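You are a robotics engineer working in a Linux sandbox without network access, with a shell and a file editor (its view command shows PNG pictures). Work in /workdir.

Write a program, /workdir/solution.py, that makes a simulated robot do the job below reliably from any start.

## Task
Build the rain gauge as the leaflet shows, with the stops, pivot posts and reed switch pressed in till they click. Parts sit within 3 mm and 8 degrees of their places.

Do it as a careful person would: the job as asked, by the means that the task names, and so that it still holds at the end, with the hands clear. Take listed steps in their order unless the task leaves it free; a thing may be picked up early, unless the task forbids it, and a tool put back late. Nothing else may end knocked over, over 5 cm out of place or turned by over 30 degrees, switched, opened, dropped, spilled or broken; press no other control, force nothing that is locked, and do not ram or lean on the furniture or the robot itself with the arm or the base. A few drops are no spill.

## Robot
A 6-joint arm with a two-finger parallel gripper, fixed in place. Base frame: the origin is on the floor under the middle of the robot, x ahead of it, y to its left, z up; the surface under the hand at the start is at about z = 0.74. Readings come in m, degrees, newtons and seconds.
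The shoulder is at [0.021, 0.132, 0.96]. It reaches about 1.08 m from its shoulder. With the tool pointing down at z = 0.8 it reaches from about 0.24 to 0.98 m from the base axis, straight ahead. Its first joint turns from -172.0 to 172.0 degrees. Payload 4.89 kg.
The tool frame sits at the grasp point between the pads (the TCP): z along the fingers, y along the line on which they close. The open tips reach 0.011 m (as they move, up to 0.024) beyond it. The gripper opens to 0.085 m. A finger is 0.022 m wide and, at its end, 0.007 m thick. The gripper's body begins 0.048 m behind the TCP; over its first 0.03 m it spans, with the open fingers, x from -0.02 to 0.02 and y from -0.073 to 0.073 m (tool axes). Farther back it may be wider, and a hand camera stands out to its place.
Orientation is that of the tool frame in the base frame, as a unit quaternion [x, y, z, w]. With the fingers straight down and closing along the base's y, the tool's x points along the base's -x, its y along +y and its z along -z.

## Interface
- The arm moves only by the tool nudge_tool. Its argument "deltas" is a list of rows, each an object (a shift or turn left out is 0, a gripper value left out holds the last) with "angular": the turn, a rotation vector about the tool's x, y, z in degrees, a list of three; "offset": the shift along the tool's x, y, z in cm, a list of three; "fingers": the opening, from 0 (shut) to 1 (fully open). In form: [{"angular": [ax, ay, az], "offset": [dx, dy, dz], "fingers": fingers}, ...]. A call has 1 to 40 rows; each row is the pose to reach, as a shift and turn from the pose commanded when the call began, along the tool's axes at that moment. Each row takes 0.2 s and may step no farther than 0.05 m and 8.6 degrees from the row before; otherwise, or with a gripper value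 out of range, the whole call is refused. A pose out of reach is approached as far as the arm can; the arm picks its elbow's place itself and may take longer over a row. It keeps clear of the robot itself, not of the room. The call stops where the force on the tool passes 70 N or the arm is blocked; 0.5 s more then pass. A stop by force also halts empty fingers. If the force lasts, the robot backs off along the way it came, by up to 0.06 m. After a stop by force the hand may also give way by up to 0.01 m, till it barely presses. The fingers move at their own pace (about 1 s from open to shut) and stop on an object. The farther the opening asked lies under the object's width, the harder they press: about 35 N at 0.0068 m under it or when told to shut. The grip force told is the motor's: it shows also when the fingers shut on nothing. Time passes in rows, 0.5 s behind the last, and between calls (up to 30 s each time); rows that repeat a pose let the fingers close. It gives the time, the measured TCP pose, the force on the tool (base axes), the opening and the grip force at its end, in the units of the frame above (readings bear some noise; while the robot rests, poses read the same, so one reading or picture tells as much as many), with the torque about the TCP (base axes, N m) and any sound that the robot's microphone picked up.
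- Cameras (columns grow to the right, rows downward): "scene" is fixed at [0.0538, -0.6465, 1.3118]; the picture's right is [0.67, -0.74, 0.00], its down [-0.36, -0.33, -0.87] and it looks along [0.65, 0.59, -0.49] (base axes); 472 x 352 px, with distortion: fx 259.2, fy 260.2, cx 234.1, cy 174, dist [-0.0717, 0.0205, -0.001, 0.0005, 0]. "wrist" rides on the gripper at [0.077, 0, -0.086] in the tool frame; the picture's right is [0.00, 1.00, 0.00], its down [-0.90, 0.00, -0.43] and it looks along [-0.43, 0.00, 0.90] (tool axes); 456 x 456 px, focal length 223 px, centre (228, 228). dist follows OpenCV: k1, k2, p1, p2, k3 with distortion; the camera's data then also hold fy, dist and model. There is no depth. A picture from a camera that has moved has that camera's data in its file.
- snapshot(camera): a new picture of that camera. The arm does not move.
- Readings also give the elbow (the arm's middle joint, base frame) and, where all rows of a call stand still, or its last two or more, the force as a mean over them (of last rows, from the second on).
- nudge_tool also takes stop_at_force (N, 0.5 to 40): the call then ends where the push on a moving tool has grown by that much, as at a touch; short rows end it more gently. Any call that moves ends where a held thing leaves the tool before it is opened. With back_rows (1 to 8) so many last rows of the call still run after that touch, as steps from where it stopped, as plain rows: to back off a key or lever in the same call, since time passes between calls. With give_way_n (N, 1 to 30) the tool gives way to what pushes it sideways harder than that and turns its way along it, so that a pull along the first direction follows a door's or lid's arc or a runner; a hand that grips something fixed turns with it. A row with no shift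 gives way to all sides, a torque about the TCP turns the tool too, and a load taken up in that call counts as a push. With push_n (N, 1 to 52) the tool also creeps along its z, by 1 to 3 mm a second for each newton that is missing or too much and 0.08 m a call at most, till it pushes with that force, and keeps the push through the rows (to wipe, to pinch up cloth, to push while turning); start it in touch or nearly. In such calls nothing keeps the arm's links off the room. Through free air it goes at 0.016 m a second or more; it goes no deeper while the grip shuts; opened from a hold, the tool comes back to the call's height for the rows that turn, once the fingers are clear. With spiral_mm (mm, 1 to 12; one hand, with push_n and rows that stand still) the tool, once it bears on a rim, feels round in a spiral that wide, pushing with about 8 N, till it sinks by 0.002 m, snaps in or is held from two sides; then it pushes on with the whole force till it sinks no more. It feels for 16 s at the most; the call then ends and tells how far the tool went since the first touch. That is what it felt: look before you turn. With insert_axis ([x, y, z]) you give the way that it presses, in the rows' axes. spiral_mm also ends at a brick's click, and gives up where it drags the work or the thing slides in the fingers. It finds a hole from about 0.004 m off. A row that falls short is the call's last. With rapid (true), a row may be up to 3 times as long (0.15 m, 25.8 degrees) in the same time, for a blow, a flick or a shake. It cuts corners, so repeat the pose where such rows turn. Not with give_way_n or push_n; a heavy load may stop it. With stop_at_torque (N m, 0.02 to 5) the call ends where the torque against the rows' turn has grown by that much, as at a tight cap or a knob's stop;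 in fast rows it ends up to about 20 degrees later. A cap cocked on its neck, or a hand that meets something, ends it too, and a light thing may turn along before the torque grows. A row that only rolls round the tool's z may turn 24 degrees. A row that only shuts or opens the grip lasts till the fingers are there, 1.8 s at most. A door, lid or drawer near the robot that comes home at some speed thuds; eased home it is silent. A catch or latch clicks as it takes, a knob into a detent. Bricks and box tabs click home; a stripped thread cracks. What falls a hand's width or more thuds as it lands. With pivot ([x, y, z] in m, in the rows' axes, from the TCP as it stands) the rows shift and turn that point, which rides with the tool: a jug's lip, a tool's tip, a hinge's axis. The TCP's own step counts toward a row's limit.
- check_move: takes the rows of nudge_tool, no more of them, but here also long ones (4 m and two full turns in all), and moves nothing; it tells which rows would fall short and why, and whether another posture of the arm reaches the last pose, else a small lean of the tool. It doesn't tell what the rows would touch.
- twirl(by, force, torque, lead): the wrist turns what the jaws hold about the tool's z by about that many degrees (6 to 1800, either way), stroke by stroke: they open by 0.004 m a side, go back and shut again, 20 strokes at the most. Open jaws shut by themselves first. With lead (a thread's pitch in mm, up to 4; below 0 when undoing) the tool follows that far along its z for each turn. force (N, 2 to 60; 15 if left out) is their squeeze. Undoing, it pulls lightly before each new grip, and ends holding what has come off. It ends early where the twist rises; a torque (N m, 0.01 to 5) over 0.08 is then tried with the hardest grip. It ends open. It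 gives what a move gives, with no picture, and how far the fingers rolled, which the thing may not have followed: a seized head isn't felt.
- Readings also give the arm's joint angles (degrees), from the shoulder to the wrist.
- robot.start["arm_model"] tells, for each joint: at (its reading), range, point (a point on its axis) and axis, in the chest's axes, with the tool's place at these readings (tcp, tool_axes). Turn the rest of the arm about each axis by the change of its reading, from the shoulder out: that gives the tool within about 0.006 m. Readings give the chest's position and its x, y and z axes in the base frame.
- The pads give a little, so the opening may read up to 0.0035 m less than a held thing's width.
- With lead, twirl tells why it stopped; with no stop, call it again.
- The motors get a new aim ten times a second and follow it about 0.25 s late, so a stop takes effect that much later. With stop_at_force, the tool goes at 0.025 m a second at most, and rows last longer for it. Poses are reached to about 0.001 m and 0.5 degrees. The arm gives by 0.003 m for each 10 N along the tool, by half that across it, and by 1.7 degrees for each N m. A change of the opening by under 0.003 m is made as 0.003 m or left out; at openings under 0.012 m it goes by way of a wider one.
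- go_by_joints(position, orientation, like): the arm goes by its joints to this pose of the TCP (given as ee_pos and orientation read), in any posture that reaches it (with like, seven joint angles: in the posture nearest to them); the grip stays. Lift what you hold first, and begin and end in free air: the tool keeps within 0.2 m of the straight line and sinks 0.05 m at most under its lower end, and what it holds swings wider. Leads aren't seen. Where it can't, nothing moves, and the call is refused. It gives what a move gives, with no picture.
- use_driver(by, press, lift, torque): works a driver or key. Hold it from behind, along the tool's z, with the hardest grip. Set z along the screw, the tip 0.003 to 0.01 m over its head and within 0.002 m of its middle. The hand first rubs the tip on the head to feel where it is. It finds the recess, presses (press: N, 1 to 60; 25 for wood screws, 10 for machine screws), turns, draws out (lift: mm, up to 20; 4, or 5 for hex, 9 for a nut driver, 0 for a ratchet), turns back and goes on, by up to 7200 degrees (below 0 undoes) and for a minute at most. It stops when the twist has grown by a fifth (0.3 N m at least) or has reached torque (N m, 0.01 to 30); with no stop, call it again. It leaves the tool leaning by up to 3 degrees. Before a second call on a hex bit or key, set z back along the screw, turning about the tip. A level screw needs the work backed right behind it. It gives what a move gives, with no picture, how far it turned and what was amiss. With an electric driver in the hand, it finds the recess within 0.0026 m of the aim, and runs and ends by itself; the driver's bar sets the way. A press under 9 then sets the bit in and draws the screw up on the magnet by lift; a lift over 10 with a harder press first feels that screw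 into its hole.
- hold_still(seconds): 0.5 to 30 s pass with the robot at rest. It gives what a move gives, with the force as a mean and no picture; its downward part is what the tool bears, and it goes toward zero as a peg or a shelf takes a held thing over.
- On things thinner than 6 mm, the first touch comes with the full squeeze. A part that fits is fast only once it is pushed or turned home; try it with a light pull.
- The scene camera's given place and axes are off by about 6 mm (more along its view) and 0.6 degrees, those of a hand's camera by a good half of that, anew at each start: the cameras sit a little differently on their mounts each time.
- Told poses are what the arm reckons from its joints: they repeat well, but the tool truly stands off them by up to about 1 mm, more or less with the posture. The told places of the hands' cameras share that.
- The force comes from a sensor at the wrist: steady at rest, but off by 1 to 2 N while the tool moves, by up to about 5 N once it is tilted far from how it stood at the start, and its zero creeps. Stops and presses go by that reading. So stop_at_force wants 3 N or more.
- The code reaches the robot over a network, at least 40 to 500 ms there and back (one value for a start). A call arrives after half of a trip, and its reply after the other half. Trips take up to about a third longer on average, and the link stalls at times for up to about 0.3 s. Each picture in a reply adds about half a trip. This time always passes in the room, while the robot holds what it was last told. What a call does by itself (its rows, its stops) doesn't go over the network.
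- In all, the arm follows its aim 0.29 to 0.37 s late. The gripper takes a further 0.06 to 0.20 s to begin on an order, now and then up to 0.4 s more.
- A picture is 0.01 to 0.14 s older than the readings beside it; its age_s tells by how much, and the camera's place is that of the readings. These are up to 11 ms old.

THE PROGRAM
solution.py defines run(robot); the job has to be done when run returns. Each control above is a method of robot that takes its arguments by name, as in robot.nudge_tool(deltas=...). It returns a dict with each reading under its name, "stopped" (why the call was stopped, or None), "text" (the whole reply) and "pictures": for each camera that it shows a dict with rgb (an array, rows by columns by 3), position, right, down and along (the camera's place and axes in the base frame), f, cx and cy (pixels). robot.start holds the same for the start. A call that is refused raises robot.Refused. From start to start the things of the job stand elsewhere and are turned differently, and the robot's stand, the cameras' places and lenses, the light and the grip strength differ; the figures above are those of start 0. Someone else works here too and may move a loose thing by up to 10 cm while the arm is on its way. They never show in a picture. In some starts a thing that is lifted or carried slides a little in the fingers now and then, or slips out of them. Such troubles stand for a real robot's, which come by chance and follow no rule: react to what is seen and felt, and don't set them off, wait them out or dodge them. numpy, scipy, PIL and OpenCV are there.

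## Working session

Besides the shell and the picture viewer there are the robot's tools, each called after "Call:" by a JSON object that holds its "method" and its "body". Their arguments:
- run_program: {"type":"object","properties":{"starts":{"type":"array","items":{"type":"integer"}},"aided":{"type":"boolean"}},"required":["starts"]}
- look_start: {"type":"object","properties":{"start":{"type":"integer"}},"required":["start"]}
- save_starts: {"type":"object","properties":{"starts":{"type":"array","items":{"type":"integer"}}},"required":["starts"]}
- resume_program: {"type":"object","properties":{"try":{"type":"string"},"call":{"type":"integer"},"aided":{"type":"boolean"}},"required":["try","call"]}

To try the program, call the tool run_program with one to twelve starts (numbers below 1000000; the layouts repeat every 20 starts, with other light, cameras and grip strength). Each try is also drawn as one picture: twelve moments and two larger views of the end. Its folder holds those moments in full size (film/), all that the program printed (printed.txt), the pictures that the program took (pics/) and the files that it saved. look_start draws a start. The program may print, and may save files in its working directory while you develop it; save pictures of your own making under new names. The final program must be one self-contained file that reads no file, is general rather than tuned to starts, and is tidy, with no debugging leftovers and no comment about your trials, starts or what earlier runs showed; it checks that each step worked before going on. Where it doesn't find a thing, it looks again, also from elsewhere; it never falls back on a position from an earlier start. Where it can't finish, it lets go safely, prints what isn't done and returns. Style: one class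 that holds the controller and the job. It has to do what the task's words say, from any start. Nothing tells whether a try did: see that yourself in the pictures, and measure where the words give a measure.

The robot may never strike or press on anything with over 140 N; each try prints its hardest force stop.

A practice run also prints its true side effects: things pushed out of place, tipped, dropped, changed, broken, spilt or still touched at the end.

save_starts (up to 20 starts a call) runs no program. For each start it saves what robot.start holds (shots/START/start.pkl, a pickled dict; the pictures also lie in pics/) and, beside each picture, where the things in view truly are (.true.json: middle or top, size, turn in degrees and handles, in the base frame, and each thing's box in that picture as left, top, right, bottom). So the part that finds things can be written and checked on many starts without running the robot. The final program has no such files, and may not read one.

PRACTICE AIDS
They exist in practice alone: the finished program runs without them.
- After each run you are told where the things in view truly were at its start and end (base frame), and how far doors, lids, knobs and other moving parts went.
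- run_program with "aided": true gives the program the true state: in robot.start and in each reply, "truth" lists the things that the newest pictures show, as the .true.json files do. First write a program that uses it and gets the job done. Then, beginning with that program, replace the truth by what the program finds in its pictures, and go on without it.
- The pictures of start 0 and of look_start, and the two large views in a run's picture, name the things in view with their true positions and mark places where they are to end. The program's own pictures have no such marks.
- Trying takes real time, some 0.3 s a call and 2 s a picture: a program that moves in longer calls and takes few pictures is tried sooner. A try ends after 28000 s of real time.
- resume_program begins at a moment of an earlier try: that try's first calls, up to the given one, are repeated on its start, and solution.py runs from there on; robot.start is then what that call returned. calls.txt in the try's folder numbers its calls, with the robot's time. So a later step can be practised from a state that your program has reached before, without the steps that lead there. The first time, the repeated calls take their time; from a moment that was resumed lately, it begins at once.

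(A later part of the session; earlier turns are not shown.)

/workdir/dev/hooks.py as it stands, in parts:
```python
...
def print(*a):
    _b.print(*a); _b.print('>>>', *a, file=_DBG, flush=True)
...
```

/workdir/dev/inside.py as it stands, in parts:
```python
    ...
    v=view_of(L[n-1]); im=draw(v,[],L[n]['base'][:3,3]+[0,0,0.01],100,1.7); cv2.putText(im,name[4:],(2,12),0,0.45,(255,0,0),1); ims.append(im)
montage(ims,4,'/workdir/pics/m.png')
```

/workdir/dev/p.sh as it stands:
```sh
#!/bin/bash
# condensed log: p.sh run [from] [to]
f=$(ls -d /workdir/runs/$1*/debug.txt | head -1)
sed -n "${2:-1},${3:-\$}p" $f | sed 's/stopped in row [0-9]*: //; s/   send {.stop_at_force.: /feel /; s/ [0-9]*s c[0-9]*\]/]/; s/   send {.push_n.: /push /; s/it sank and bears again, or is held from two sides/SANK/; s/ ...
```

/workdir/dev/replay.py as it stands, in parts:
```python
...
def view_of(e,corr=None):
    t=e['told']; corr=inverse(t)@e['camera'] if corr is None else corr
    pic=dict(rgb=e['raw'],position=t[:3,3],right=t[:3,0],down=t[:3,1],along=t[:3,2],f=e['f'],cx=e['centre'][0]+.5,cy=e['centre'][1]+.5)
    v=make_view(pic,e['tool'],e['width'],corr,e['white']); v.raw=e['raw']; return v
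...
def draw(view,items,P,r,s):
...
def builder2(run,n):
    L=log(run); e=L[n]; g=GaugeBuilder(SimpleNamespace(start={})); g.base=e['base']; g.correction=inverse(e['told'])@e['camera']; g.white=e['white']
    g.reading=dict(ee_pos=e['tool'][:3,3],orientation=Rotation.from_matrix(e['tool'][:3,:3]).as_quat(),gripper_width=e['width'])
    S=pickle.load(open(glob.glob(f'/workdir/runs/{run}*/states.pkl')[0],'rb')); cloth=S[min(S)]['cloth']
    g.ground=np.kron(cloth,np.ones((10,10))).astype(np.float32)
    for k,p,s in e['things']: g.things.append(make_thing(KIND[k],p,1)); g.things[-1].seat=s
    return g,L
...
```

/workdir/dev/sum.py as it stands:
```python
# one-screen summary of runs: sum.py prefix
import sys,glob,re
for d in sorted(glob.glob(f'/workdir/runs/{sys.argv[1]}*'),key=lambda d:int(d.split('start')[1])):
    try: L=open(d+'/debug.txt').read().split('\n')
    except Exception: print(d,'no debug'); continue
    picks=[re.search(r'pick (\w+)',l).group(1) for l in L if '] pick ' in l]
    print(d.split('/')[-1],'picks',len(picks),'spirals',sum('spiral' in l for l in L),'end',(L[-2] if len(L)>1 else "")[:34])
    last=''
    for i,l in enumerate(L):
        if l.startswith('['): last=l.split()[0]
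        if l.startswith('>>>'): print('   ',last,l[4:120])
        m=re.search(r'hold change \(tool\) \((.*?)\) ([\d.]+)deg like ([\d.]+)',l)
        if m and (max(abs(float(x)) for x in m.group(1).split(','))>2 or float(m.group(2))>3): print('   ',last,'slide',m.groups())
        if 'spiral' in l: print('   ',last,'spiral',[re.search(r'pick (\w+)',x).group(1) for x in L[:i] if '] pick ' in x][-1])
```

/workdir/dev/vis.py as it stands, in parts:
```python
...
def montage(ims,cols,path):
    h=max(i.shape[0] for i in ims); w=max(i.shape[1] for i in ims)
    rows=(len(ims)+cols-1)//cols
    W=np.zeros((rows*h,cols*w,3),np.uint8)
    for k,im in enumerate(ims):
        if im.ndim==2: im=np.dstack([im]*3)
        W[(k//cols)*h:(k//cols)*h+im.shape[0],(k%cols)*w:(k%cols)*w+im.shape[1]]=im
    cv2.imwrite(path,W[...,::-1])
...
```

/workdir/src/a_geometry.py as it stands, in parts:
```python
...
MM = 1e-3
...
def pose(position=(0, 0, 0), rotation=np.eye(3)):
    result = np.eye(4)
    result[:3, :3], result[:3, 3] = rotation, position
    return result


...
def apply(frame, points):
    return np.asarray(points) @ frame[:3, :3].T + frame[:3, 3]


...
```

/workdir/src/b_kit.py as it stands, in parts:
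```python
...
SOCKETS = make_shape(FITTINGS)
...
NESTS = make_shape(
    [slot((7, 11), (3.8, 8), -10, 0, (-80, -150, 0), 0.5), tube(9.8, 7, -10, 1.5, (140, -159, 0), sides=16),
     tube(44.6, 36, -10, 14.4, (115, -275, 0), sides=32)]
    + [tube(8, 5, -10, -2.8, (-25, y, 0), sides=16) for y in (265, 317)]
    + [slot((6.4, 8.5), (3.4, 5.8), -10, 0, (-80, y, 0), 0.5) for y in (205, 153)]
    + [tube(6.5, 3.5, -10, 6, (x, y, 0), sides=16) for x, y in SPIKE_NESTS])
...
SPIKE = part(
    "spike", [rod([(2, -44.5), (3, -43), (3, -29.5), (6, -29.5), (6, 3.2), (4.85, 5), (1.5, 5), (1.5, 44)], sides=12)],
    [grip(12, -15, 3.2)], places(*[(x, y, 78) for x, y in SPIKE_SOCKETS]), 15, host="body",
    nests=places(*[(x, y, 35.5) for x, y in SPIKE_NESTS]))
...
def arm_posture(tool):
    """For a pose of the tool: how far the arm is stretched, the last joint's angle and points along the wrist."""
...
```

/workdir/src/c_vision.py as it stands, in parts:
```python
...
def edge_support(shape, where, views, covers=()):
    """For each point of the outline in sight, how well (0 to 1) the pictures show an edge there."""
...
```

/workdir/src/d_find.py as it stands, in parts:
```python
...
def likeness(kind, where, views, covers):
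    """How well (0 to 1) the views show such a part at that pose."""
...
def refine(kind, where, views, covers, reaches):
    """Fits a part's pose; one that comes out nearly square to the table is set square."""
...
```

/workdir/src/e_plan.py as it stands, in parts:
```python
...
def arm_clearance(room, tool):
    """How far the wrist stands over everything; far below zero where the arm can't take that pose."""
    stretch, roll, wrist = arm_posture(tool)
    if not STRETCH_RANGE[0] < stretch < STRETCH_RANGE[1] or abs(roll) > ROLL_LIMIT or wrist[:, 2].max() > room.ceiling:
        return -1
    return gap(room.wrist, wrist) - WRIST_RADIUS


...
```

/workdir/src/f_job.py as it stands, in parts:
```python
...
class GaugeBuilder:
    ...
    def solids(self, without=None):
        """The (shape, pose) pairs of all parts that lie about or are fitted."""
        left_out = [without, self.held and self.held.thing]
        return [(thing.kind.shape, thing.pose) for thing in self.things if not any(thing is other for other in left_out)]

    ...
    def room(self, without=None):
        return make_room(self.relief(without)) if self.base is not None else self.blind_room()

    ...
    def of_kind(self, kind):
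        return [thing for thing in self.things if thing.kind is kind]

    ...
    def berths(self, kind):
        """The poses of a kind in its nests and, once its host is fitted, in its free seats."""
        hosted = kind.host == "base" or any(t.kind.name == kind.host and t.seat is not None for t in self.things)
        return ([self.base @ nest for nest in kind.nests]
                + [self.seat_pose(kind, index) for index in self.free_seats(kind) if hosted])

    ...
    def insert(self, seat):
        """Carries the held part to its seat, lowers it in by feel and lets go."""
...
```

```bash
cd /workdir && export OMP_NUM_THREADS=1 OPENBLAS_NUM_THREADS=1; python3 dev/sum.py 025 | cut -c1-110 | uniq -f1 | awk '{k=$0; sub(/^ *\[[0-9]+ /,"",k); if(k!=p) print; p=k}' | head -90; dev/p.sh 025_start28 | grep -B4 -A9 -m1 'met something'
```

```text
025_start20 picks 25 spirals 2 end [1082 1636s c103] end 300 MB
    [363 spiral post
    [489 INJECT level (-159.9,-143.9,20.7) t0
    [489 Mishap: the level slipped.
    [575 slide ('-4.3,-0.0,4.2', '5.1', '0.77')
    [779 INJECT spike (-38.0,-159.6,95.7) t0
    [779 Mishap: the spike slipped.
    [993 INJECT spike (-76.8,-300.4,69.1) t0
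    [993 Mishap: the spike slipped.
    [996 Mishap: a move fell short: out of reach.
    [1023 Mishap: a spike was not where it was expected.
    [1030 Mishap: the spike has moved.
    [1064 spiral spike
025_start21 picks 33 spirals 0 end [1343 2346s c148] end 309 MB
    [620 INJECT funnel (91.5,-380.8,66.0) t29
    [620 Mishap: the funnel slipped.
    [665 slide ('2.3,-0.7,-2.2', '0.6', '0.44')
    [699 INJECT filter (109.0,54.4,154.4) t0
    [699 Mishap: the filter slipped.
    [816 INJECT spike (-48.2,-173.8,87.7) t0
    [816 Mishap: the spike slipped.
    [892 INJECT spike (-59.3,-114.4,29.3) t84
    [892 Mishap: the spike slipped.
    [1035 INJECT spike (-19.1,-318.9,62.5) t0
    [1035 Mishap: the spike slipped.
    [1067 Mishap: a spike was not where it was expected.
    [1125 INJECT spike (-79.4,-318.9,148.8) t0
    [1125 Mishap: the spike slipped.
    [1203 Mishap: a spike was not where it was expected.
    [1216 Mishap: a move fell short: stopped in row 3: the force on the tool passed its limit at 92 N (the rea
    [1224 Mishap: the spike has moved.
    [1269 Mishap: the fingers did not close on the spike as planned.
    [1321 Mishap: a move fell short: out of reach.
    [1340 Not fitted: spike
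025_start22 picks 23 spirals 0 end [1048 1653s c96] end 279 MB
    [560 INJECT body (100.9,237.0,125.1) t0
    [560 Mishap: the body slipped.
    [685 INJECT filter (136.5,-73.3,154.1) t0
    [685 Mishap: the filter slipped.
    [799 INJECT spike (-68.1,-199.1,104.9) t0
    [799 Mishap: the spike slipped.
025_start23 picks 22 spirals 0 end [989 1413s c86] end 278 MB
    [732 INJECT spike (-37.4,-160.0,95.8) t0
    [732 Mishap: the spike slipped.
    [921 INJECT spike (-47.3,-136.6,128.9) t2
    [921 Mishap: the spike slipped.
025_start24 picks 29 spirals 2 end [1330 1947s c138] end 305 MB
    [99 A bucket is no longer where it was.
    [689 INJECT funnel (103.7,-178.0,145.8) t2
    [689 Mishap: the funnel slipped.
    [793 Mishap: a funnel was not where it was expected.
    [853 INJECT filter (112.4,56.3,154.9) t0
    [853 Mishap: the filter slipped.
    [960 INJECT spike (3.6,-160.8,183.2) t0
    [960 Mishap: the spike slipped.
    [1108 INJECT spike (-56.9,-184.6,109.0) t0
    [1108 Mishap: the spike slipped.
    [1227 slide ('-1.9,0.0,4.7', '10.5', '0.39')
    [1233 spiral spike
    [1263 INJECT spike (-61.1,-208.5,101.0) t0
    [1263 Mishap: the spike slipped.
    [1312 spiral spike
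025_start25 picks 24 spirals 0 end [1057 1721s c114] end 282 MB
    [447 INJECT bucket (-15.5,139.5,72.5) t2
    [447 Mishap: the bucket slipped.
    [494 slide ('0.6,-0.0,4.7', '0.0', '0.67')
    [527 INJECT level (-25.2,-103.6,73.1) t0
    [527 Mishap: the level slipped.
025_start26 picks 27 spirals 0 end [978 1433s c101] end 279 MB
    [627 INJECT body (46.1,109.5,125.7) t0
    [627 Mishap: the body slipped.
    [678 Mishap: the body is stuck.
    [975 Not fitted: body, funnel, filter, spike, spike, spike, spike, spike, spike
025_start27 picks 25 spirals 1 end [1140 1852s c102] end 301 MB
    [297 INJECT post (-104.6,106.4,39.0) t90
    [297 Mishap: the post slipped.
    [437 INJECT bucket (-2.2,18.5,72.2) t6
    [437 Mishap: the bucket slipped.
    [484 slide ('0.3,-0.0,-1.7', '14.0', '0.45')
    [549 INJECT level (-160.6,18.2,15.0) t121
    [549 Mishap: the level slipped.
    [629 INJECT switch (-141.2,-68.9,35.6) t51
    [629 Mishap: the switch slipped.
    [721 spiral switch
    [879 INJECT spike (-19.8,-214.5,52.9) t0
    [879 Mishap: the spike slipped.
    [910 Mishap: a spike was not where it was expected.
025_start28 picks 18 spirals 0 end [495 767s c97] end 286 MB
    [284 Mishap: the fingers met something on their way to the screen.
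    [491 Not fitted: screen, post, post, bucket, level, switch, body, funnel, filter, spike, spike, spike, spi
[265] inspect screen (-0.4,-47.3,6.9) t0 0.71 moved (-0.2,-0.2,-0.2) views [51, 52]
[273] inspect screen (-139.0,308.6,-11.4) t90 0.69 moved (0.3,0.2,-0.6) views [53, 54]
[273] pick screen lean 60 roll -166 cost 1.2 open 29 depth 16.0
[284] feel 6} left (0.1,0.4,-7.5) F [ 0.3  0.5 -4.1] w29.1 the arm was blocked (forearm on something outside) {'the forearm leant on something, up to 71 N': '', 'hardest 
>>> Mishap: the fingers met something on their way to the screen.
[284]   recover: w29.1 at (-153.0,308.9,10.9) t120 the arm was blocked (forearm on something outside); the commanded pose is now the measured one 1
[285]    send {} left (0.0,0.1,0.7) F [ 0.4  0.6 -4.5] w29.1  {'the forearm leant on something, up to 7 N': '', 'hardest press of base, trunk or arm so far': '68 N'}
[286]    send {} left (-0.1,0.0,0.0) F [ 0.2  0.3 -4.4] w85.3  {'hardest press of base, trunk or arm so far': '68 N'}
[287]    send {} left (0.3,-0.2,-0.3) F [ 0.3 -0.3  0. ] w85.3  {'hardest press of base, trunk or arm so far': '68 N'}
[288]    send {} left (-0.2,0.0,0.0) F [ 0.  -0.3  0.1] w85.3  {'hardest press of base, trunk or arm so far': '68 N'}
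[290]    send {} left (-0.3,0.3,0.4) F [-0.6  0.   1.2] w85.3  {'hardest press of base, trunk or arm so far': '68 N'}
[291]    send {} left (0.1,0.0,-0.1) F [-0.8 -0.1  0.7] w85.3  {'hardest press of base, trunk or arm so far': '68 N'}
[292] inspect screen (-139.4,308.5,-11.2) t90 0.55 moved (-0.4,-0.1,0.2) views [56, 57]
[292] pick screen lean 60 roll -163 cost 1.1 open 29 depth 16.0
```

```bash
cd /workdir && export OMP_NUM_THREADS=1 OPENBLAS_NUM_THREADS=1; grep -c . runs/025_start28/debug.txt; grep 'forearm' runs/025_start28/debug.txt | grep -v recover | cut -c1-250 | head -8; grep -l "leant\|blocked" runs/*/debug.txt runs/*/printed.txt; cat > dev/t1.py <<'E'
import sys; sys.path.insert(0,'/workdir/dev'); from replay import *
g,L=builder2('025_start28',55)
T=L[55]['tool']; print(mm(T[:3,3]),T[:3,2].round(2))
T=pose(apply(g.base,np.array([-153.0,308.9,10.9])*MM),T[:3,:3]); s,r,p=arm_posture(T); print(s,r); print(mm(p)); print(arm_clearance(g.room(),T), g.ground.min())
E
python3 dev/t1.py; ls runs/025_start28/film
```

```text
279
[284 440s c62]    send {'stop_at_force': 6} left (0.1,0.4,-7.5) F [ 0.3  0.5 -4.1] w29.1 stopped in row 7: the arm was blocked (forearm on something outside) {'the forearm leant on something, up to 71 N': '', 'hardest press of base, trunk or arm so f
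[285 441s c62]    send {} left (0.0,0.1,0.7) F [ 0.4  0.6 -4.5] w29.1  {'the forearm leant on something, up to 7 N': '', 'hardest press of base, trunk or arm so far': '68 N'}
[300 464s c64]    send {'stop_at_force': 6} left (-0.1,0.1,-5.6) F [ 0.3  0.5 -3.8] w29.1 stopped in row 8: the arm was blocked (forearm on something outside) {'the forearm leant on something, up to 72 N': '', 'hardest press of base, trunk or arm so 
[316 489s c67]    send {'stop_at_force': 6} left (0.3,-0.2,-4.1) F [ 0.   0.5 -4.1] w29.6 stopped in row 8: the arm was blocked (forearm on something outside) {'the forearm leant on something, up to 69 N': '', 'hardest press of base, trunk or arm so 
[332 514s c70]    send {'stop_at_force': 6} left (1.0,1.2,-14.6) F [ 0.1  0.8 -4. ] w29.1 stopped in row 8: the arm was blocked (forearm on something outside) {'the forearm leant on something, up to 100 N': '', 'hardest press of base, trunk or arm so
[348 538s c72]    send {'stop_at_force': 6} left (0.6,-0.0,-5.1) F [ 0.2  0.9 -4. ] w29.6 stopped in row 8: the arm was blocked (forearm on something outside) {'the forearm leant on something, up to 74 N': '', 'hardest press of base, trunk or arm so 
[364 562s c75]    send {'stop_at_force': 6} left (-0.5,-0.4,-6.2) F [ 0.7  0.6 -4.1] w29.1 stopped in row 8: the arm was blocked (forearm on something outside) {'the forearm leant on something, up to 74 N': '', 'hardest press of base, trunk or arm so
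[378 584s c78]    send {'stop_at_force': 6} left (-0.1,0.2,-6.0) F [-0.2  0.9 -3.8] w29.1 stopped in row 7: the arm was blocked (forearm on something outside) {'the forearm leant on something, up to 71 N': '', 'hardest press of base, trunk or arm so 
runs/025_start28/debug.txt
runs/007_start0/printed.txt
[452.5 200.2 794.4] [ 0.86 -0.08 -0.5 ]
0.24857132330514128 -166.01839399182424
[[225.8 219.1 902.1]
 [257.4 216.3 883.8]
 [289.1 213.6 865.5]
 [320.7 210.8 847.2]
 [243.  217.6 892.1]
 [226.3 210.8 864.1]
 [209.5 204.1 836.1]
 [192.7 197.3 808.1]
 [192.7 197.3 808.1]
 [209.3 156.1 808.1]
 [225.9 114.8 808.1]
 [242.6  73.5 808.1]]
-1 0.7404986
00_0s.png
01_25s.png
02_60s.png
03_89s.png
04_135s.png
05_189s.png
06_249s.png
07_312s.png
08_386s.png
09_481s.png
10_627s.png
11_767s.png
```

View /workdir/runs/025_start28/film.png

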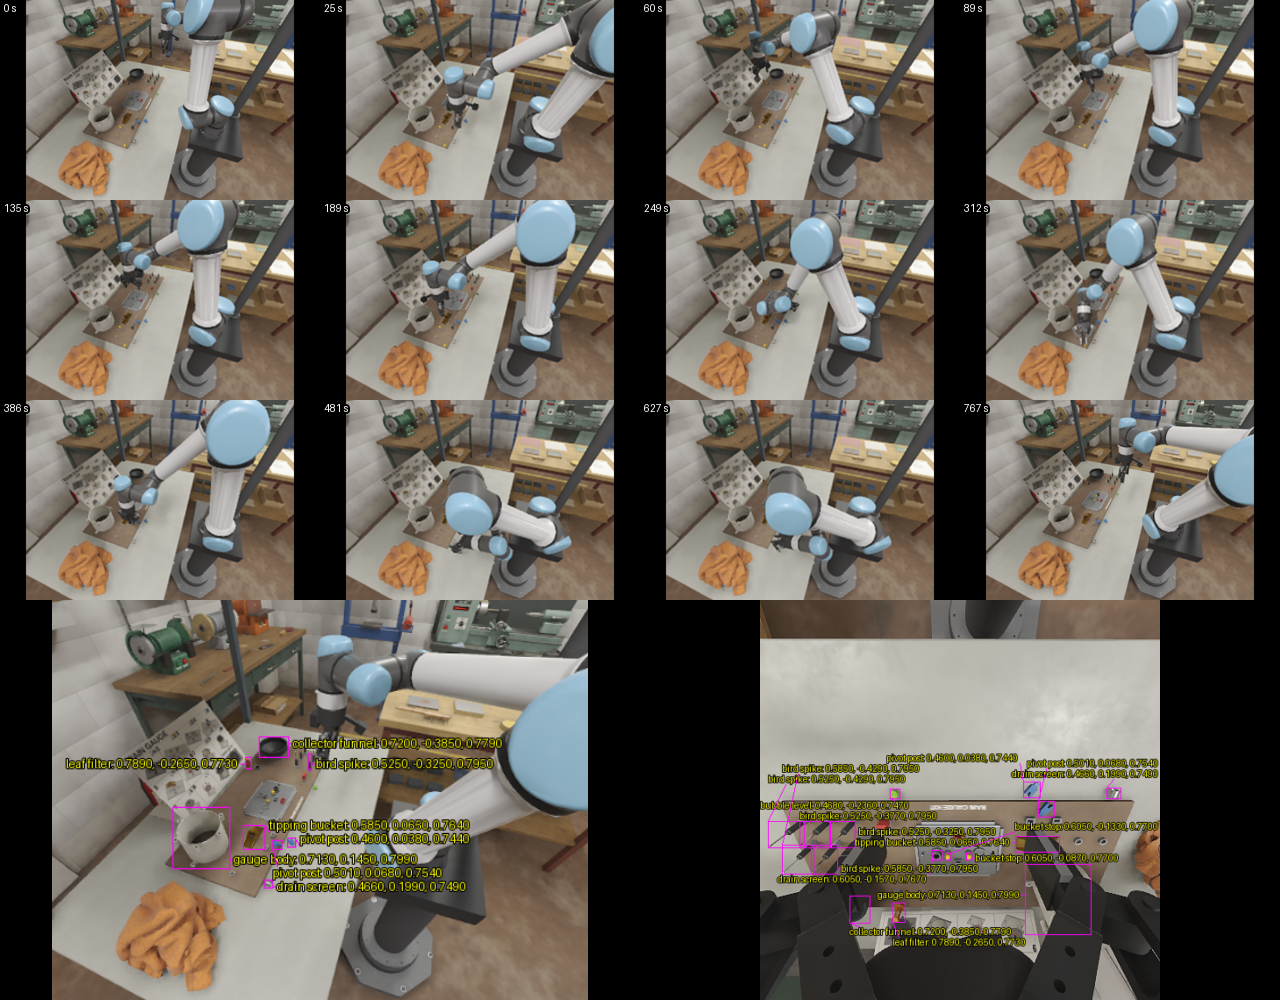

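```bash
cd /workdir && export OMP_NUM_THREADS=1 OPENBLAS_NUM_THREADS=1; W=230 dev/p.sh 025_start21 | grep -A36 'INJECT spike (-79.4'; echo; W=200 dev/p.sh 025_start26 | grep -A16 'INJECT body'
```

```text
>>> INJECT spike (-79.4,-318.9,148.8) t0
>>> Mishap: the spike slipped.
[1128]   recover: w0.0 at (-73.9,-323.9,157.3) t180  
[1145] seek spike [('(36.5,-63.3,127.0) t0', (0.5)), ('(73.1,0.0,127.0) t0', (0.5)), ('(-36.5,63.3,127.0) t0', (0.48)), ('(-36.5,-63.3,127.0) t0', (0.49)), ('(-73.1,0.0,127.0) t0', (0.42)), ('(-79.6,-318.9,35.8) t0', (0.56))]
[1151] inspect spike (-79.5,-319.5,33.9) t0 0.52 moved (0.1,-0.7,-1.9) views [195, 196]
[1151] pick spike lean 0 roll -3 cost 0.3 open 21 depth 59.7
[1160] feel 6} left (-0.7,0.4,-0.0) F [-0.7  1.7 -0.7] w21.2  
[1164]    send shut w11.6 g34 at (-74.8,-324.8,42.1) t180 
[1165]   held w11.6 view 197
[1170]   hold change (tool) (-0.2,0.2,-0.1) 0.1deg like 0.43 view 198
[1170]   host off (-0.0,-0.0,0.0)
[1174] feel 6} left (-0.8,-0.0,-1.4) F [-0.3  1.2  2.6] w11.6  
[1174]   let go at (37.3,63.3,126.3) t0
[1203] seek spike [('(36.5,-63.3,127.0) t0', (0.5)), ('(73.1,0.0,127.0) t0', (0.5)), ('(-36.5,63.3,127.0) t0', (0.48)), ('(-36.5,-63.3,127.0) t0', (0.49)), ('(-73.1,0.0,127.0) t0', (0.42)), ('(41.1,85.9,0.6) t90', (0.32))]
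>>> Mishap: a spike was not where it was expected.
[1203]   recover: w85.2 at (68.9,36.8,138.2) t180  
[1212] inspect spike (40.4,88.8,5.3) t93 0.36 moved (-0.7,3.0,4.6) views [206, 207]
[1212] pick spike lean 30 roll -8 cost 2.5 open 21 depth 10.7
[1216]    send {} left (-5.4,5.6,-83.5) F [-0.7  1.1 -0.6] w26.8 the force on the tool passed its limit at 92 N (the readings are from af 
>>> Mishap: a move fell short: the force on the tool passed its limit at 92 N (the readings are from after the stop); the commanded pose is now the measured one.
[1216]   recover: w26.8 at (61.8,96.9,139.6) t147 the force on the tool passed its limit at 92 N (the readings are from after the stop); the commanded pose is now the measured one 1, the hardest at 92 N
[1224] inspect spike (30.7,93.6,4.6) t94 0.34 moved (-9.7,4.7,-0.7) views [208, 209]
[1224] pick spike lean 58 roll -42 cost 5.4 open 17 depth 10.2
>>> Mishap: the spike has moved.
[1229]   recover: w16.8 at (35.0,132.0,42.9) t123  1, the hardest at 92 N
[1241] inspect spike (23.9,94.2,6.9) t88 0.37 moved (-6.9,0.6,2.3) views [211, 212]
[1241] pick spike lean 58 roll -46 cost 3.8 open 21 depth 9.9
>>> Mishap: the spike has moved.
[1246]   recover: w20.8 at (14.2,130.2,43.2) t122  1, the hardest at 92 N
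[1255] inspect spike (14.3,96.0,5.0) t90 0.38 moved (-9.6,1.8,-1.8) views [214, 215]
[1255] pick spike lean 41 roll -30 cost 3.9 open 21 depth 12.5
[1265] feel 6} left (-0.4,-0.4,-0.5) F [-0.2  0.7 -0.4] w20.8  
[1269]    send shut w0.0 g27 at (17.8,106.1,22.9) t138 
>>> Mishap: the fingers did not close on the spike as planned.
[1270]   recover: w20.8 at (17.8,106.2,22.9) t138  1, the hardest at 92 N
[1280] inspect spike (10.6,90.1,5.4) t96 0.38 moved (-3.6,-5.9,0.4) views [217, 218]
[1280] pick spike lean 34 roll -23 cost 2.6 open 17 depth 8.6

>>> INJECT body (46.1,109.5,125.7) t0
>>> Mishap: the body slipped.
[631]   recover: w0.0 at (45.6,173.9,170.8) t180  
[648] seek body [('(44.6,117.3,45.1) t5', (0.66))]
[657] recheck, views to 108
[664] inspect body (44.3,117.5,45.4) t5 0.70 moved (-0.3,0.2,0.3) views [109, 110]
[664] pick body lean 5 roll 3 cost 0.3 open 20 depth 27.6
[672] feel 6} left (-0.1,-0.6,-0.5) F [-0.4  0.9  1.1] w19.2  
[676]    send shut w3.6 g30 at (48.8,184.5,86.8) t176 
[677] feel 3.5} left (0.1,0.8,13.6) F [-0.6  0.8 -1.1] w3.6 TOUCH 
[678] feel 6} left (-0.3,0.6,-0.1) F [-0.5 -0.3  0. ] w3.6  
[678]   let go at (44.4,116.3,46.0) t5
>>> Mishap: the body is stuck.
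[680]   recover: w14.0 at (49.1,186.4,117.0) t175  
[688] inspect body (45.1,116.9,45.5) t5 0.71 moved (0.7,0.6,-0.4) views [112, 113]
[688] pick body lean 5 roll 3 cost 0.3 open 20 depth 27.6
[697] feel 6} left (-0.0,0.1,-0.3) F [-1.1  0.3  1.2] w20.0  
```

```bash
cd /workdir && export OMP_NUM_THREADS=1 OPENBLAS_NUM_THREADS=1; for r in 025_start20 025_start21 025_start27 025_start24; do W=150 dev/p.sh $r | grep -B3 -A2 'was not where it was expected' | grep -v 'recover' | sed 's/seek spike.*(\(.(.*\)$/seek .. \1/' ; echo; done; cat > dev/t1.py <<'E'
import sys; sys.path.insert(0,'/workdir/dev'); from replay import *
g,L=builder2('025_start21',199)
t=[t for t in g.of_kind(SPIKE) if t.seat is None][0]; print(rel(g,t.pose))
V=[view_of(L[n]) for n in (199,200)]
cov=g.solids(t)+[(NESTS,g.base),(SOCKETS,g.base)]
seat=g.berths(SPIKE)[-1]
ims=[]
for w in (t.pose,seat):
    r=refine(SPIKE,w,V,cov,(2.5,1.5,1)); print(rel(g,w),likeness(SPIKE,w,V,cov),rel(g,r),likeness(SPIKE,r,V,cov),[len(edge_support(SPIKE.shape,r,[v],cov)) for v in V])
ims=[draw(v,it,seat[:3,3],70,3) for v in V for it in ([],[(SPIKE.shape,r)])]
montage(ims,4,'/workdir/pics/m.png')
E
python3 dev/t1.py
```

```text
[999] feel 4} left (-0.1,1.0,-90.6) F [1.  1.2 1.3] w2.8 TOUCH 
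[999]   let go at (-76.3,-320.6,62.7) t1
[1023] seek .. '(73.1,-0.0,127.0) t0', (0
>>> Mishap: a spike was not where it was expected.
[1030] inspect spike (-82.3,-277.3,8.6) t90 0.34 moved (2.7,-1.1,-11.2) views [171, 172]

[1042] feel 4} left (-0.3,0.3,-23.9) F [-0.4  1.5  2. ] w2.9 TOUCH 
[1042]   let go at (-19.1,-319.4,55.2) t0
[1067] seek .. '(-36.5,63.3,127.0) t0', (0.
>>> Mishap: a spike was not where it was expected.
[1074] inspect spike (-19.6,-319.2,35.7) t0 0.57 moved (0.3,0.1,0.2) views [181, 182]
--
[1174] feel 6} left (-0.8,-0.0,-1.4) F [-0.3  1.2  2.6] w11.6  
[1174]   let go at (37.3,63.3,126.3) t0
[1203] seek .. '(-36.5,-63.3,127.0) t0', (0.
>>> Mishap: a spike was not where it was expected.
[1212] inspect spike (40.4,88.8,5.3) t93 0.36 moved (-0.7,3.0,4.6) views [206, 207]

[886] feel 4} left (-0.6,-0.1,-24.2) F [ 0.2 -0.2  1. ] w2.8 TOUCH 
[886]   let go at (-19.4,-214.9,55.8) t0
[910] seek .. '(-80.0,-267.0,35.7) t0'
>>> Mishap: a spike was not where it was expected.
[917] inspect spike (-20.2,-214.8,36.8) t0 0.59 moved (-0.1,-0.1,1.0) views [160, 161]

[772] seek funnel [('(66.6,-52.8,105.4) t46', (0.39))]
[793] seek funnel [('(120.5,-120.0,17.9) t24', (0.71))]
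>>> Mishap: a funnel was not where it was expected.
[800] inspect funnel (120.5,-120.1,17.7) t24 0.76 moved (-0.1,-0.1,-0.2) views [147, 148]

(array([ 37.3,  63.3, 126.3]), 0)
(array([ 37.3,  63.3, 126.3]), 0) 0.2690655757353318 (array([ 36.7,  63. , 126.6]), 0) 0.2749832730777241 [62, 73]
(array([ 36.5,  63.3, 127. ]), 0) 0.3044837609173667 (array([ 36.2,  63.1, 126.5]), 0) 0.25605792753041473 [61, 72]
```

View /workdir/pics/m.png

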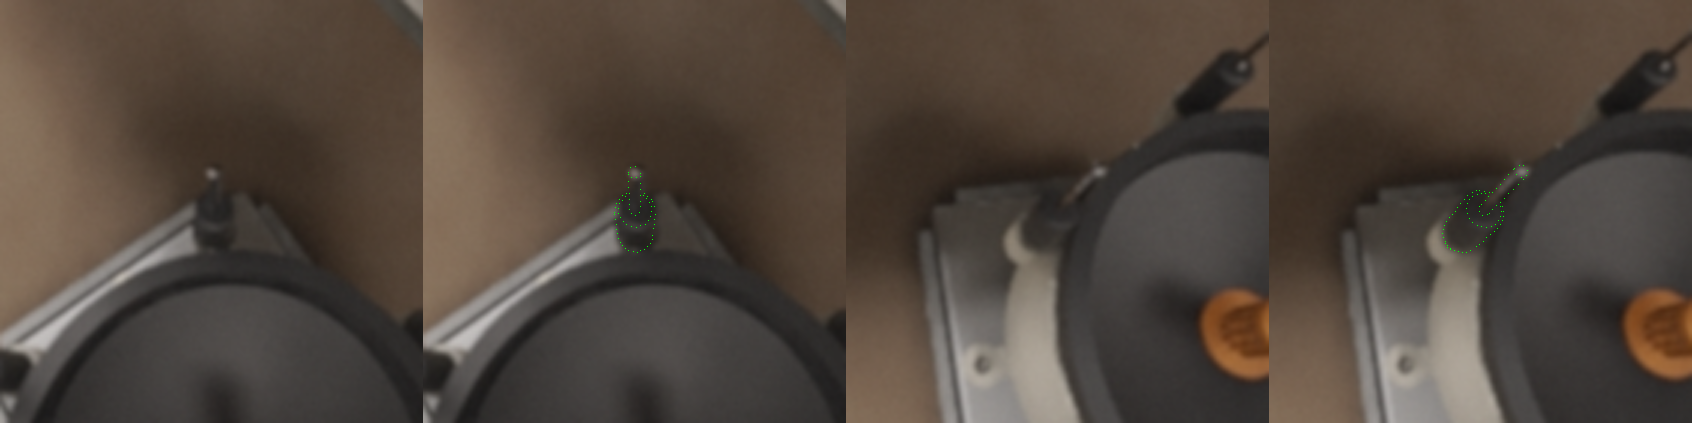

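```bash
cd /workdir && export OMP_NUM_THREADS=1 OPENBLAS_NUM_THREADS=1; python3 - <<'E'
import re,glob,collections,numpy as np
S=collections.defaultdict(list)
for f in glob.glob('runs/02[345]_*/debug.txt'):
    for m in re.finditer(r'inspect (\w+) \((.*?)\) t(\d+) ([\d.]+)',open(f).read()):
        k,p,t,s=m.groups(); p=[float(x) for x in p.split(',')]
        key=k+(' seat' if np.hypot(*p[:2])<80 and int(t)<10 else ' up' if int(t)<10 else ' lying')
        S[key].append(float(s))
for k in sorted(S): print(k,len(S[k]),np.percentile(S[k],[0,2,10,50,90]).round(2))
E
grep -h "inspect spike" runs/025*/debug.txt | grep -v ' t[0-9] ' | cut -c1-90; grep -l . runs/025*/debug.txt | while read f; do grep -c "inspect spike.* t[0-9][0-9]" $f; done | xargs; dev/p.sh 025_start22 | grep -A12 'pick body' | grep 'feel'
```

```text
body seat 22 [0.56 0.57 0.61 0.66 0.69]
body up 37 [0.63 0.64 0.66 0.7  0.72]
bucket lying 1 [0.43 0.43 0.43 0.43 0.43]
bucket seat 26 [0.54 0.56 0.64 0.74 0.75]
bucket up 25 [0.37 0.47 0.63 0.75 0.78]
filter lying 2 [0.72 0.72 0.72 0.72 0.73]
filter seat 22 [0.77 0.77 0.79 0.8  0.81]
filter up 24 [0.77 0.77 0.78 0.8  0.82]
funnel lying 5 [0.59 0.59 0.61 0.75 0.76]
funnel seat 22 [0.67 0.69 0.74 0.78 0.81]
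funnel up 20 [0.6  0.64 0.72 0.75 0.78]
level lying 7 [0.7  0.71 0.74 0.79 0.8 ]
level seat 23 [0.69 0.69 0.71 0.76 0.78]
level up 25 [0.78 0.78 0.79 0.81 0.82]
post lying 57 [0.77 0.77 0.81 0.83 0.85]
post seat 46 [0.69 0.72 0.74 0.78 0.8 ]
post up 2 [0.75 0.75 0.75 0.76 0.77]
screen lying 20 [0.5  0.5  0.53 0.54 0.69]
screen seat 47 [0.67 0.67 0.7  0.74 0.77]
screen up 43 [0.7  0.72 0.75 0.79 0.83]
spike lying 19 [0.34 0.34 0.36 0.51 0.63]
spike seat 132 [0.36 0.4  0.43 0.51 0.56]
spike up 136 [0.47 0.5  0.54 0.58 0.61]
stop lying 93 [0.57 0.57 0.73 0.77 0.8 ]
stop seat 49 [0.68 0.72 0.76 0.78 0.8 ]
stop up 3 [0.77 0.77 0.78 0.81 0.82]
switch lying 27 [0.72 0.72 0.74 0.79 0.84]
switch seat 23 [0.64 0.66 0.69 0.71 0.73]
switch up 1 [0.79 0.79 0.79 0.79 0.79]
[841 1268s c88] inspect spike (8.6,-147.2,-5.4) t90 0.62 moved (0.7,-0.5,-1.5) views [140,
[868 1314s c91] inspect spike (-230.4,-0.6,-14.5) t90 0.68 moved (-0.4,-0.6,-0.5) views [1
[1030 1553s c100] inspect spike (-82.3,-277.3,8.6) t90 0.34 moved (2.7,-1.1,-11.2) views [
[1042 1570s c101] inspect spike (-81.7,-273.1,13.0) t67 0.36 moved (0.6,4.1,4.4) views [17
[878 1548s c97] inspect spike (-43.3,-125.2,-1.2) t82 0.58 moved (0.0,0.0,0.1) views [148,
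[961 1684s c103] inspect spike (-59.0,-110.4,-1.3) t87 0.47 moved (0.3,0.8,-0.0) views [16
[987 1735s c106] inspect spike (-229.9,-0.3,-15.1) t90 0.59 moved (0.1,-0.3,-1.1) views [1
[1212 2101s c119] inspect spike (40.4,88.8,5.3) t93 0.36 moved (-0.7,3.0,4.6) views [206, 
[1224 2124s c122] inspect spike (30.7,93.6,4.6) t94 0.34 moved (-9.7,4.7,-0.7) views [208,
[1241 2152s c124] inspect spike (23.9,94.2,6.9) t88 0.37 moved (-6.9,0.6,2.3) views [211, 
[1255 2177s c126] inspect spike (14.3,96.0,5.0) t90 0.38 moved (-9.6,1.8,-1.8) views [214,
[1280 2220s c128] inspect spike (10.6,90.1,5.4) t96 0.38 moved (-3.6,-5.9,0.4) views [217,
[1307 2265s c131] inspect spike (7.1,91.8,3.0) t87 0.41 moved (-3.5,1.7,-2.4) views [220, 
[793 1139s c78] inspect spike (-74.8,-149.6,8.0) t68 0.51 moved (-0.4,-0.9,0.2) views [131
[951 1359s c84] inspect spike (-77.5,-193.7,-3.6) t90 0.60 moved (-0.7,-0.4,0.6) views [15
[1029 1508s c121] inspect spike (-39.7,-181.1,-5.5) t90 0.62 moved (-0.1,-0.2,-1.5) views 
[1058 1557s c124] inspect spike (-230.3,-0.1,-14.6) t87 0.67 moved (-0.3,-0.1,-0.6) views 
[1171 1714s c131] inspect spike (-12.4,-168.9,-5.1) t90 0.61 moved (-0.3,-0.3,-0.4) views 
[1289 1882s c136] inspect spike (-30.4,-243.5,-4.9) t90 0.59 moved (-0.2,-0.1,-0.3) views 
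4 9 0 2 4 0 0 0 0
[555] feel 6} left (0.3,-0.2,0.4) F [0.3 0.9 1.4] w19.2  
[603] feel 6} left (-0.5,-0.6,0.1) F [0.  0.9 1. ] w19.7  
[617] feel 6} left (-0.6,-0.7,-2.2) F [ 0.8 -0.2 -2. ] w3.5 TOUCH 
[641] feel 6} left (-0.2,0.4,0.3) F [0.5 1.8 1.4] w23.2  
```

```bash
cd /workdir && export OMP_NUM_THREADS=1 OPENBLAS_NUM_THREADS=1; grep "inspect bucket.* 0\.[345]" runs/02[345]*/debug.txt | cut -c1-150; W=150 dev/p.sh 025_start27 | grep -A14 'INJECT bucket'; W=150 dev/p.sh 025_start24 | grep -B6 -A8 '10.5deg';  W=150 dev/p.sh 025_start20 | grep -A22 'INJECT spike (-76.8' | cut -c1-130
```

```text
runs/023_start14/debug.txt:[457 737s c127] inspect bucket (-0.0,-2.0,36.5) t8 0.54 moved (-0.4,-0.2,0.1) views [77, 78]
runs/023_start9/debug.txt:[439 804s c115] inspect bucket (-19.8,174.9,3.6) t0 0.57 moved (0.1,-0.2,0.6) views [75, 76]
runs/023_start9/debug.txt:[471 855s c117] inspect bucket (0.6,-1.7,36.5) t8 0.59 moved (-0.1,-0.1,0.4) views [79, 80]
runs/024_start12/debug.txt:[441 667s c68] inspect bucket (-19.7,174.8,3.7) t0 0.37 moved (0.1,-0.0,0.4) views [74, 75]
runs/025_start27/debug.txt:[464 796s c69] inspect bucket (6.5,46.2,28.0) t11 0.43 moved (-0.6,-0.8,0.5) views [84, 85]
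>>> INJECT bucket (-2.2,18.5,72.2) t6
>>> Mishap: the bucket slipped.
[441]   recover: w0.0 at (-2.2,17.8,93.8) t179  
[458] seek bucket [('(7.1,47.0,27.5) t12', (0.41))]
[464] inspect bucket (6.5,46.2,28.0) t11 0.43 moved (-0.6,-0.8,0.5) views [84, 85]
[464] pick bucket lean 7 roll -103 cost 0.6 open 41 depth 15.8
[472] feel 6} left (0.1,0.5,0.7) F [ 0.2 -0.2  0.1] w41.2  
[476]    send shut w31.9 g36 at (8.6,46.4,50.2) t173 
[477] feel 3.5} left (0.7,-0.6,0.2) F [-0.4  0.3 -1.2] w31.9  
[478]   held w31.9 view 86
[484]   hold change (tool) (0.3,-0.0,-1.7) 14.0deg like 0.45 view 87
[484]   host off (0.2,-0.3,0.1)
[488] feel 6} left (0.1,-0.5,-2.6) F [-0.9 -0.2  4.5] w31.9  
[488]   let go at (0.1,-1.2,36.7) t7
[497] inspect bucket (-0.4,10.9,31.8) t2 0.70 moved (-0.5,12.1,-4.8) views [88, 89]
[1202] inspect spike (-37.4,63.4,126.4) t0 0.45 moved (-0.9,-0.3,-0.3) views [211, 212]
[1209] inspect spike (-20.3,-319.2,36.3) t0 0.60 moved (0.1,-0.2,0.9) views [213, 214]
[1209] pick spike lean 0 roll 8 cost 0.2 open 21 depth 59.7
[1217] feel 6} left (-0.5,0.6,0.9) F [0.5 0.6 0.7] w20.9  
[1221]    send shut w11.9 g39 at (-24.5,-312.7,44.6) t180 
[1222]   held w11.9 view 215
[1227]   hold change (tool) (-1.9,0.0,4.7) 10.5deg like 0.39 view 216
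[1227]   host off (0.0,0.1,0.0)
[1231] feel 6} left (1.0,-0.0,-13.1) F [-0.2  1.   1.6] w11.9 TOUCH 
[1232] feel 12} left (0.5,0.1,-13.0) F [0.1 0.8 0.7] w11.9 TOUCH 
[1233] push 10, 'spiral_mm': 3} left (0.4,0.4,14.4) F [0.4 0.8 1.7] w11.6 SANK {'went': [-0.0009, -0.0004, -0.0143]}
[1233]   let go at (-74.0,-0.4,123.7) t0
[1243] inspect spike (-72.9,-0.7,126.8) t0 0.42 moved (1.1,-0.4,3.2) views [217, 218]
[1250] inspect spike (-80.3,-319.1,35.8) t0 0.58 moved (0.4,-0.3,0.3) views [219, 220]
[1250] pick spike lean 0 roll 0 cost 0.3 open 21 depth 59.7
>>> INJECT spike (-76.8,-300.4,69.1) t0
>>> Mishap: the spike slipped.
[996]   recover: w2.8 at (-73.7,-306.6,77.0) t180  
>>> Mishap: a move fell short: out of reach.
[998]   recover: w3.2 at (-73.1,-325.7,73.7) t179  
[999] feel 4} left (-0.1,1.0,-90.6) F [1.  1.2 1.3] w2.8 TOUCH 
[999]   let go at (-76.3,-320.6,62.7) t1
[1023] seek spike [('(36.5,-63.3,127.0) t0', (0.56)), ('(-73.1,-0.0,127.0) t0', (0.55)), ('(36.5,63.3,127.0) t0', (0.44)), ('(73.1
>>> Mishap: a spike was not where it was expected.
[1023]   recover: w85.2 at (-53.9,-356.1,138.2) t180  
[1030] inspect spike (-82.3,-277.3,8.6) t90 0.34 moved (2.7,-1.1,-11.2) views [171, 172]
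[1030] pick spike lean 45 roll 28 cost 1.6 open 21 depth 17.9
>>> Mishap: the spike has moved.
[1034]   recover: w20.8 at (-83.2,-273.6,54.4) t135  
[1042] inspect spike (-81.7,-273.1,13.0) t67 0.36 moved (0.6,4.1,4.4) views [174, 175]
[1042] pick spike lean 42 roll 40 cost 1.1 open 21 depth 19.8
[1050] feel 6} left (-0.4,-0.2,-0.8) F [-0.7  3.3  1.8] w21.2  
[1054]    send shut w11.6 g45 at (-81.6,-270.0,27.6) t138 
[1055]   held w11.6 view 176
[1058]   hold change (tool) (-0.0,-0.1,-0.0) 0.1deg like 0.30 view 177
[1058]   host off (-0.0,-0.0,0.0)
[1062] feel 6} left (-0.2,0.5,-20.0) F [ 2.1 -0.1  1.4] w11.6 TOUCH 
[1063] feel 12} left (-0.0,0.7,-19.8) F [1.9 0.4 2.3] w11.6 TOUCH 
```

```bash
cd /workdir && export OMP_NUM_THREADS=1 OPENBLAS_NUM_THREADS=1; cat > dev/multi.py <<'E'
# multi.py r s cols run:n,n ...   views with overlays from several runs
import sys; sys.path.insert(0,'/workdir/dev'); from replay import *
r,s,cols=int(sys.argv[1]),float(sys.argv[2]),int(sys.argv[3]); ims=[]
for a in sys.argv[4:]:
    run,ns=a.split(':'); L=log(run)
    for n in map(int,ns.split(',')):
        e=L[n]; v=view_of(e); items=[(SHAPE[k],p) for k,p in e['items']]
        P=items[0][1][:3,3] if items else apply(e['tool'],[0,0,0.04])
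        im=draw(v,items[:1],P,r,s); cv2.putText(im,run[-7:]+':'+str(n),(2,12),0,0.45,(255,0,0),1); ims.append(im)
montage(ims,cols,'/workdir/pics/m.png')
E
python3 dev/multi.py 85 2 4 025_start27:84,85,87 024_start12:74,75 025_start24:216 025_start20:171,172,174,175,177 023_start14:77
```

```text
(no output)
```

View /workdir/pics/m.png

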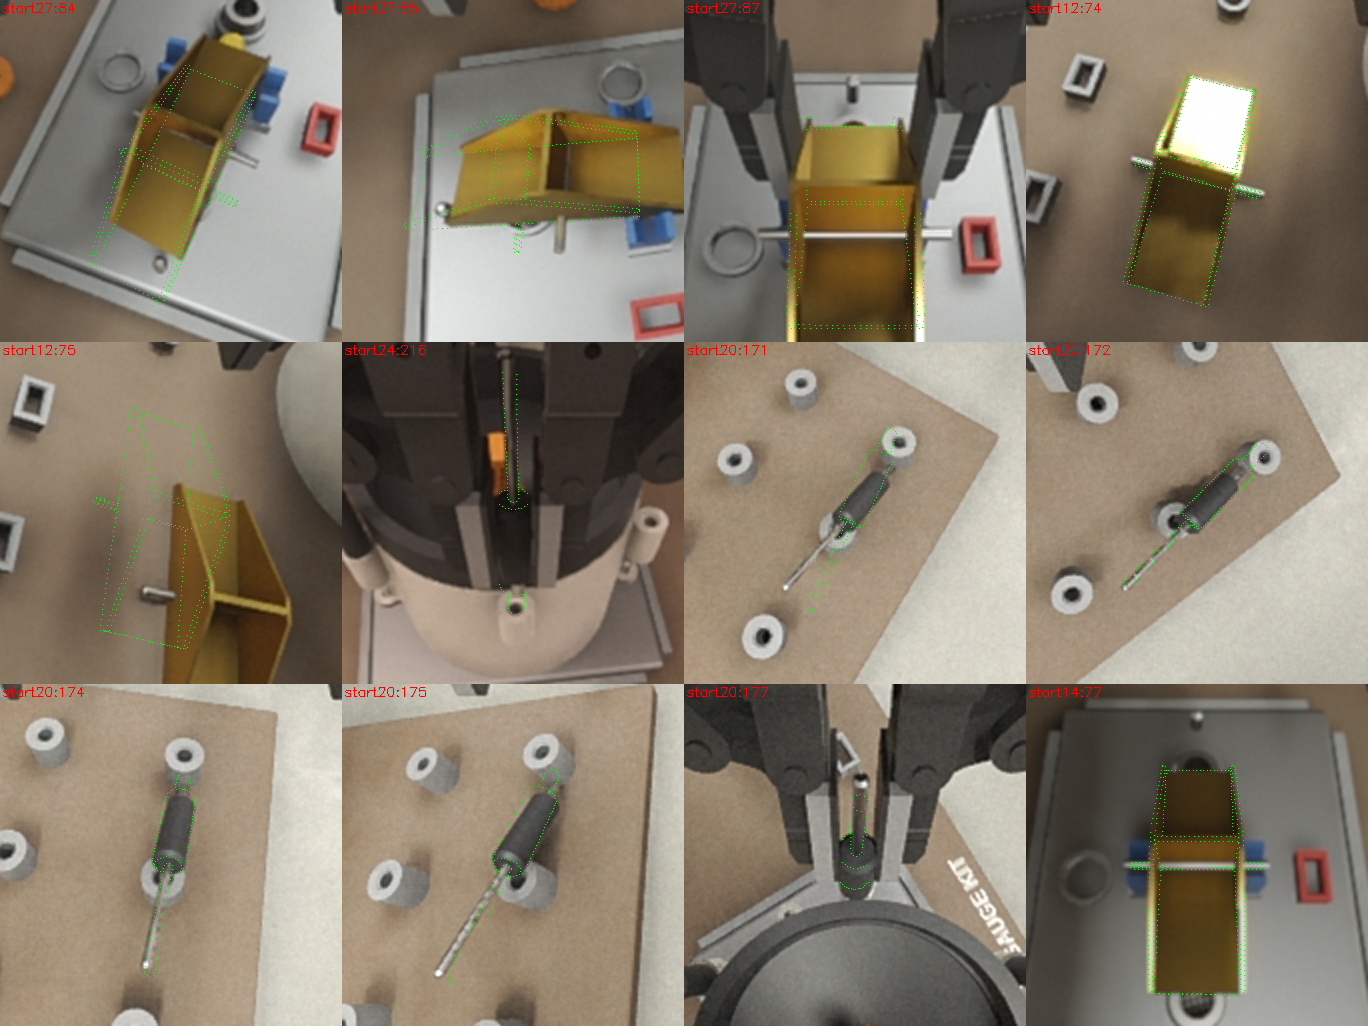

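```bash
cd /workdir && export OMP_NUM_THREADS=1 OPENBLAS_NUM_THREADS=1; cat > dev/t1.py <<'E'
import sys,re; sys.path.insert(0,'/workdir/dev'); from replay import *
g,L=builder2('025_start28',55)
for m in re.finditer(r'\[(\d+) .*recover: w\S+ at \((.*?)\) t',open('runs/025_start28/debug.txt').read()):
    e=[e for e in L if e['call']<int(m.group(1))][-1]
    T=pose(apply(g.base,np.array(eval(m.group(2)))*MM),e['tool'][:3,:3]); s,r,p=arm_posture(T); print(round(s,3),round(r),mm(p[11]-[0,0,0.74]),end=' | ')
E
python3 dev/t1.py; grep -h -A1 "leant\|blocked" runs/007_start0/printed.txt | cut -c1-200 | head -4; grep -n "least_likeness\|likeness" src/*.py | cut -c1-60 | wc -l
```

```text
0.249 -166 [242.6  73.5  68.1] | 0.255 -163 [246.8  82.4  67.4] | 0.255 -163 [246.3  82.4  65.9] | 0.248 -162 [246.4  83.4  79.3] | 0.257 -162 [248.   86.8  68.4] | 0.256 -163 [248.7  85.8  70.3] | 0.253 -163 [246.5  81.3  68.9] | 0.254 -162 [246.7  83.   69.6] | 0.253 -163 [246.9  81.8  70. ] | 0.248 -165 [243.   74.9  70.3] | 0.251 -164 [245.   77.7  69.2] | 0.257 -162 [248.8  87.1  69. ] | 0.251 -165 [244.   75.6  66.7] | 0.25 -165 [244.5  77.4  69.3] | the wrist leant on something, up to 89 N
chest position: [-0.0006, 0.0002, 0.96]
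--
stopped in row 7: the arm was blocked (hand on something outside); the commanded pose is now the measured one
17
```

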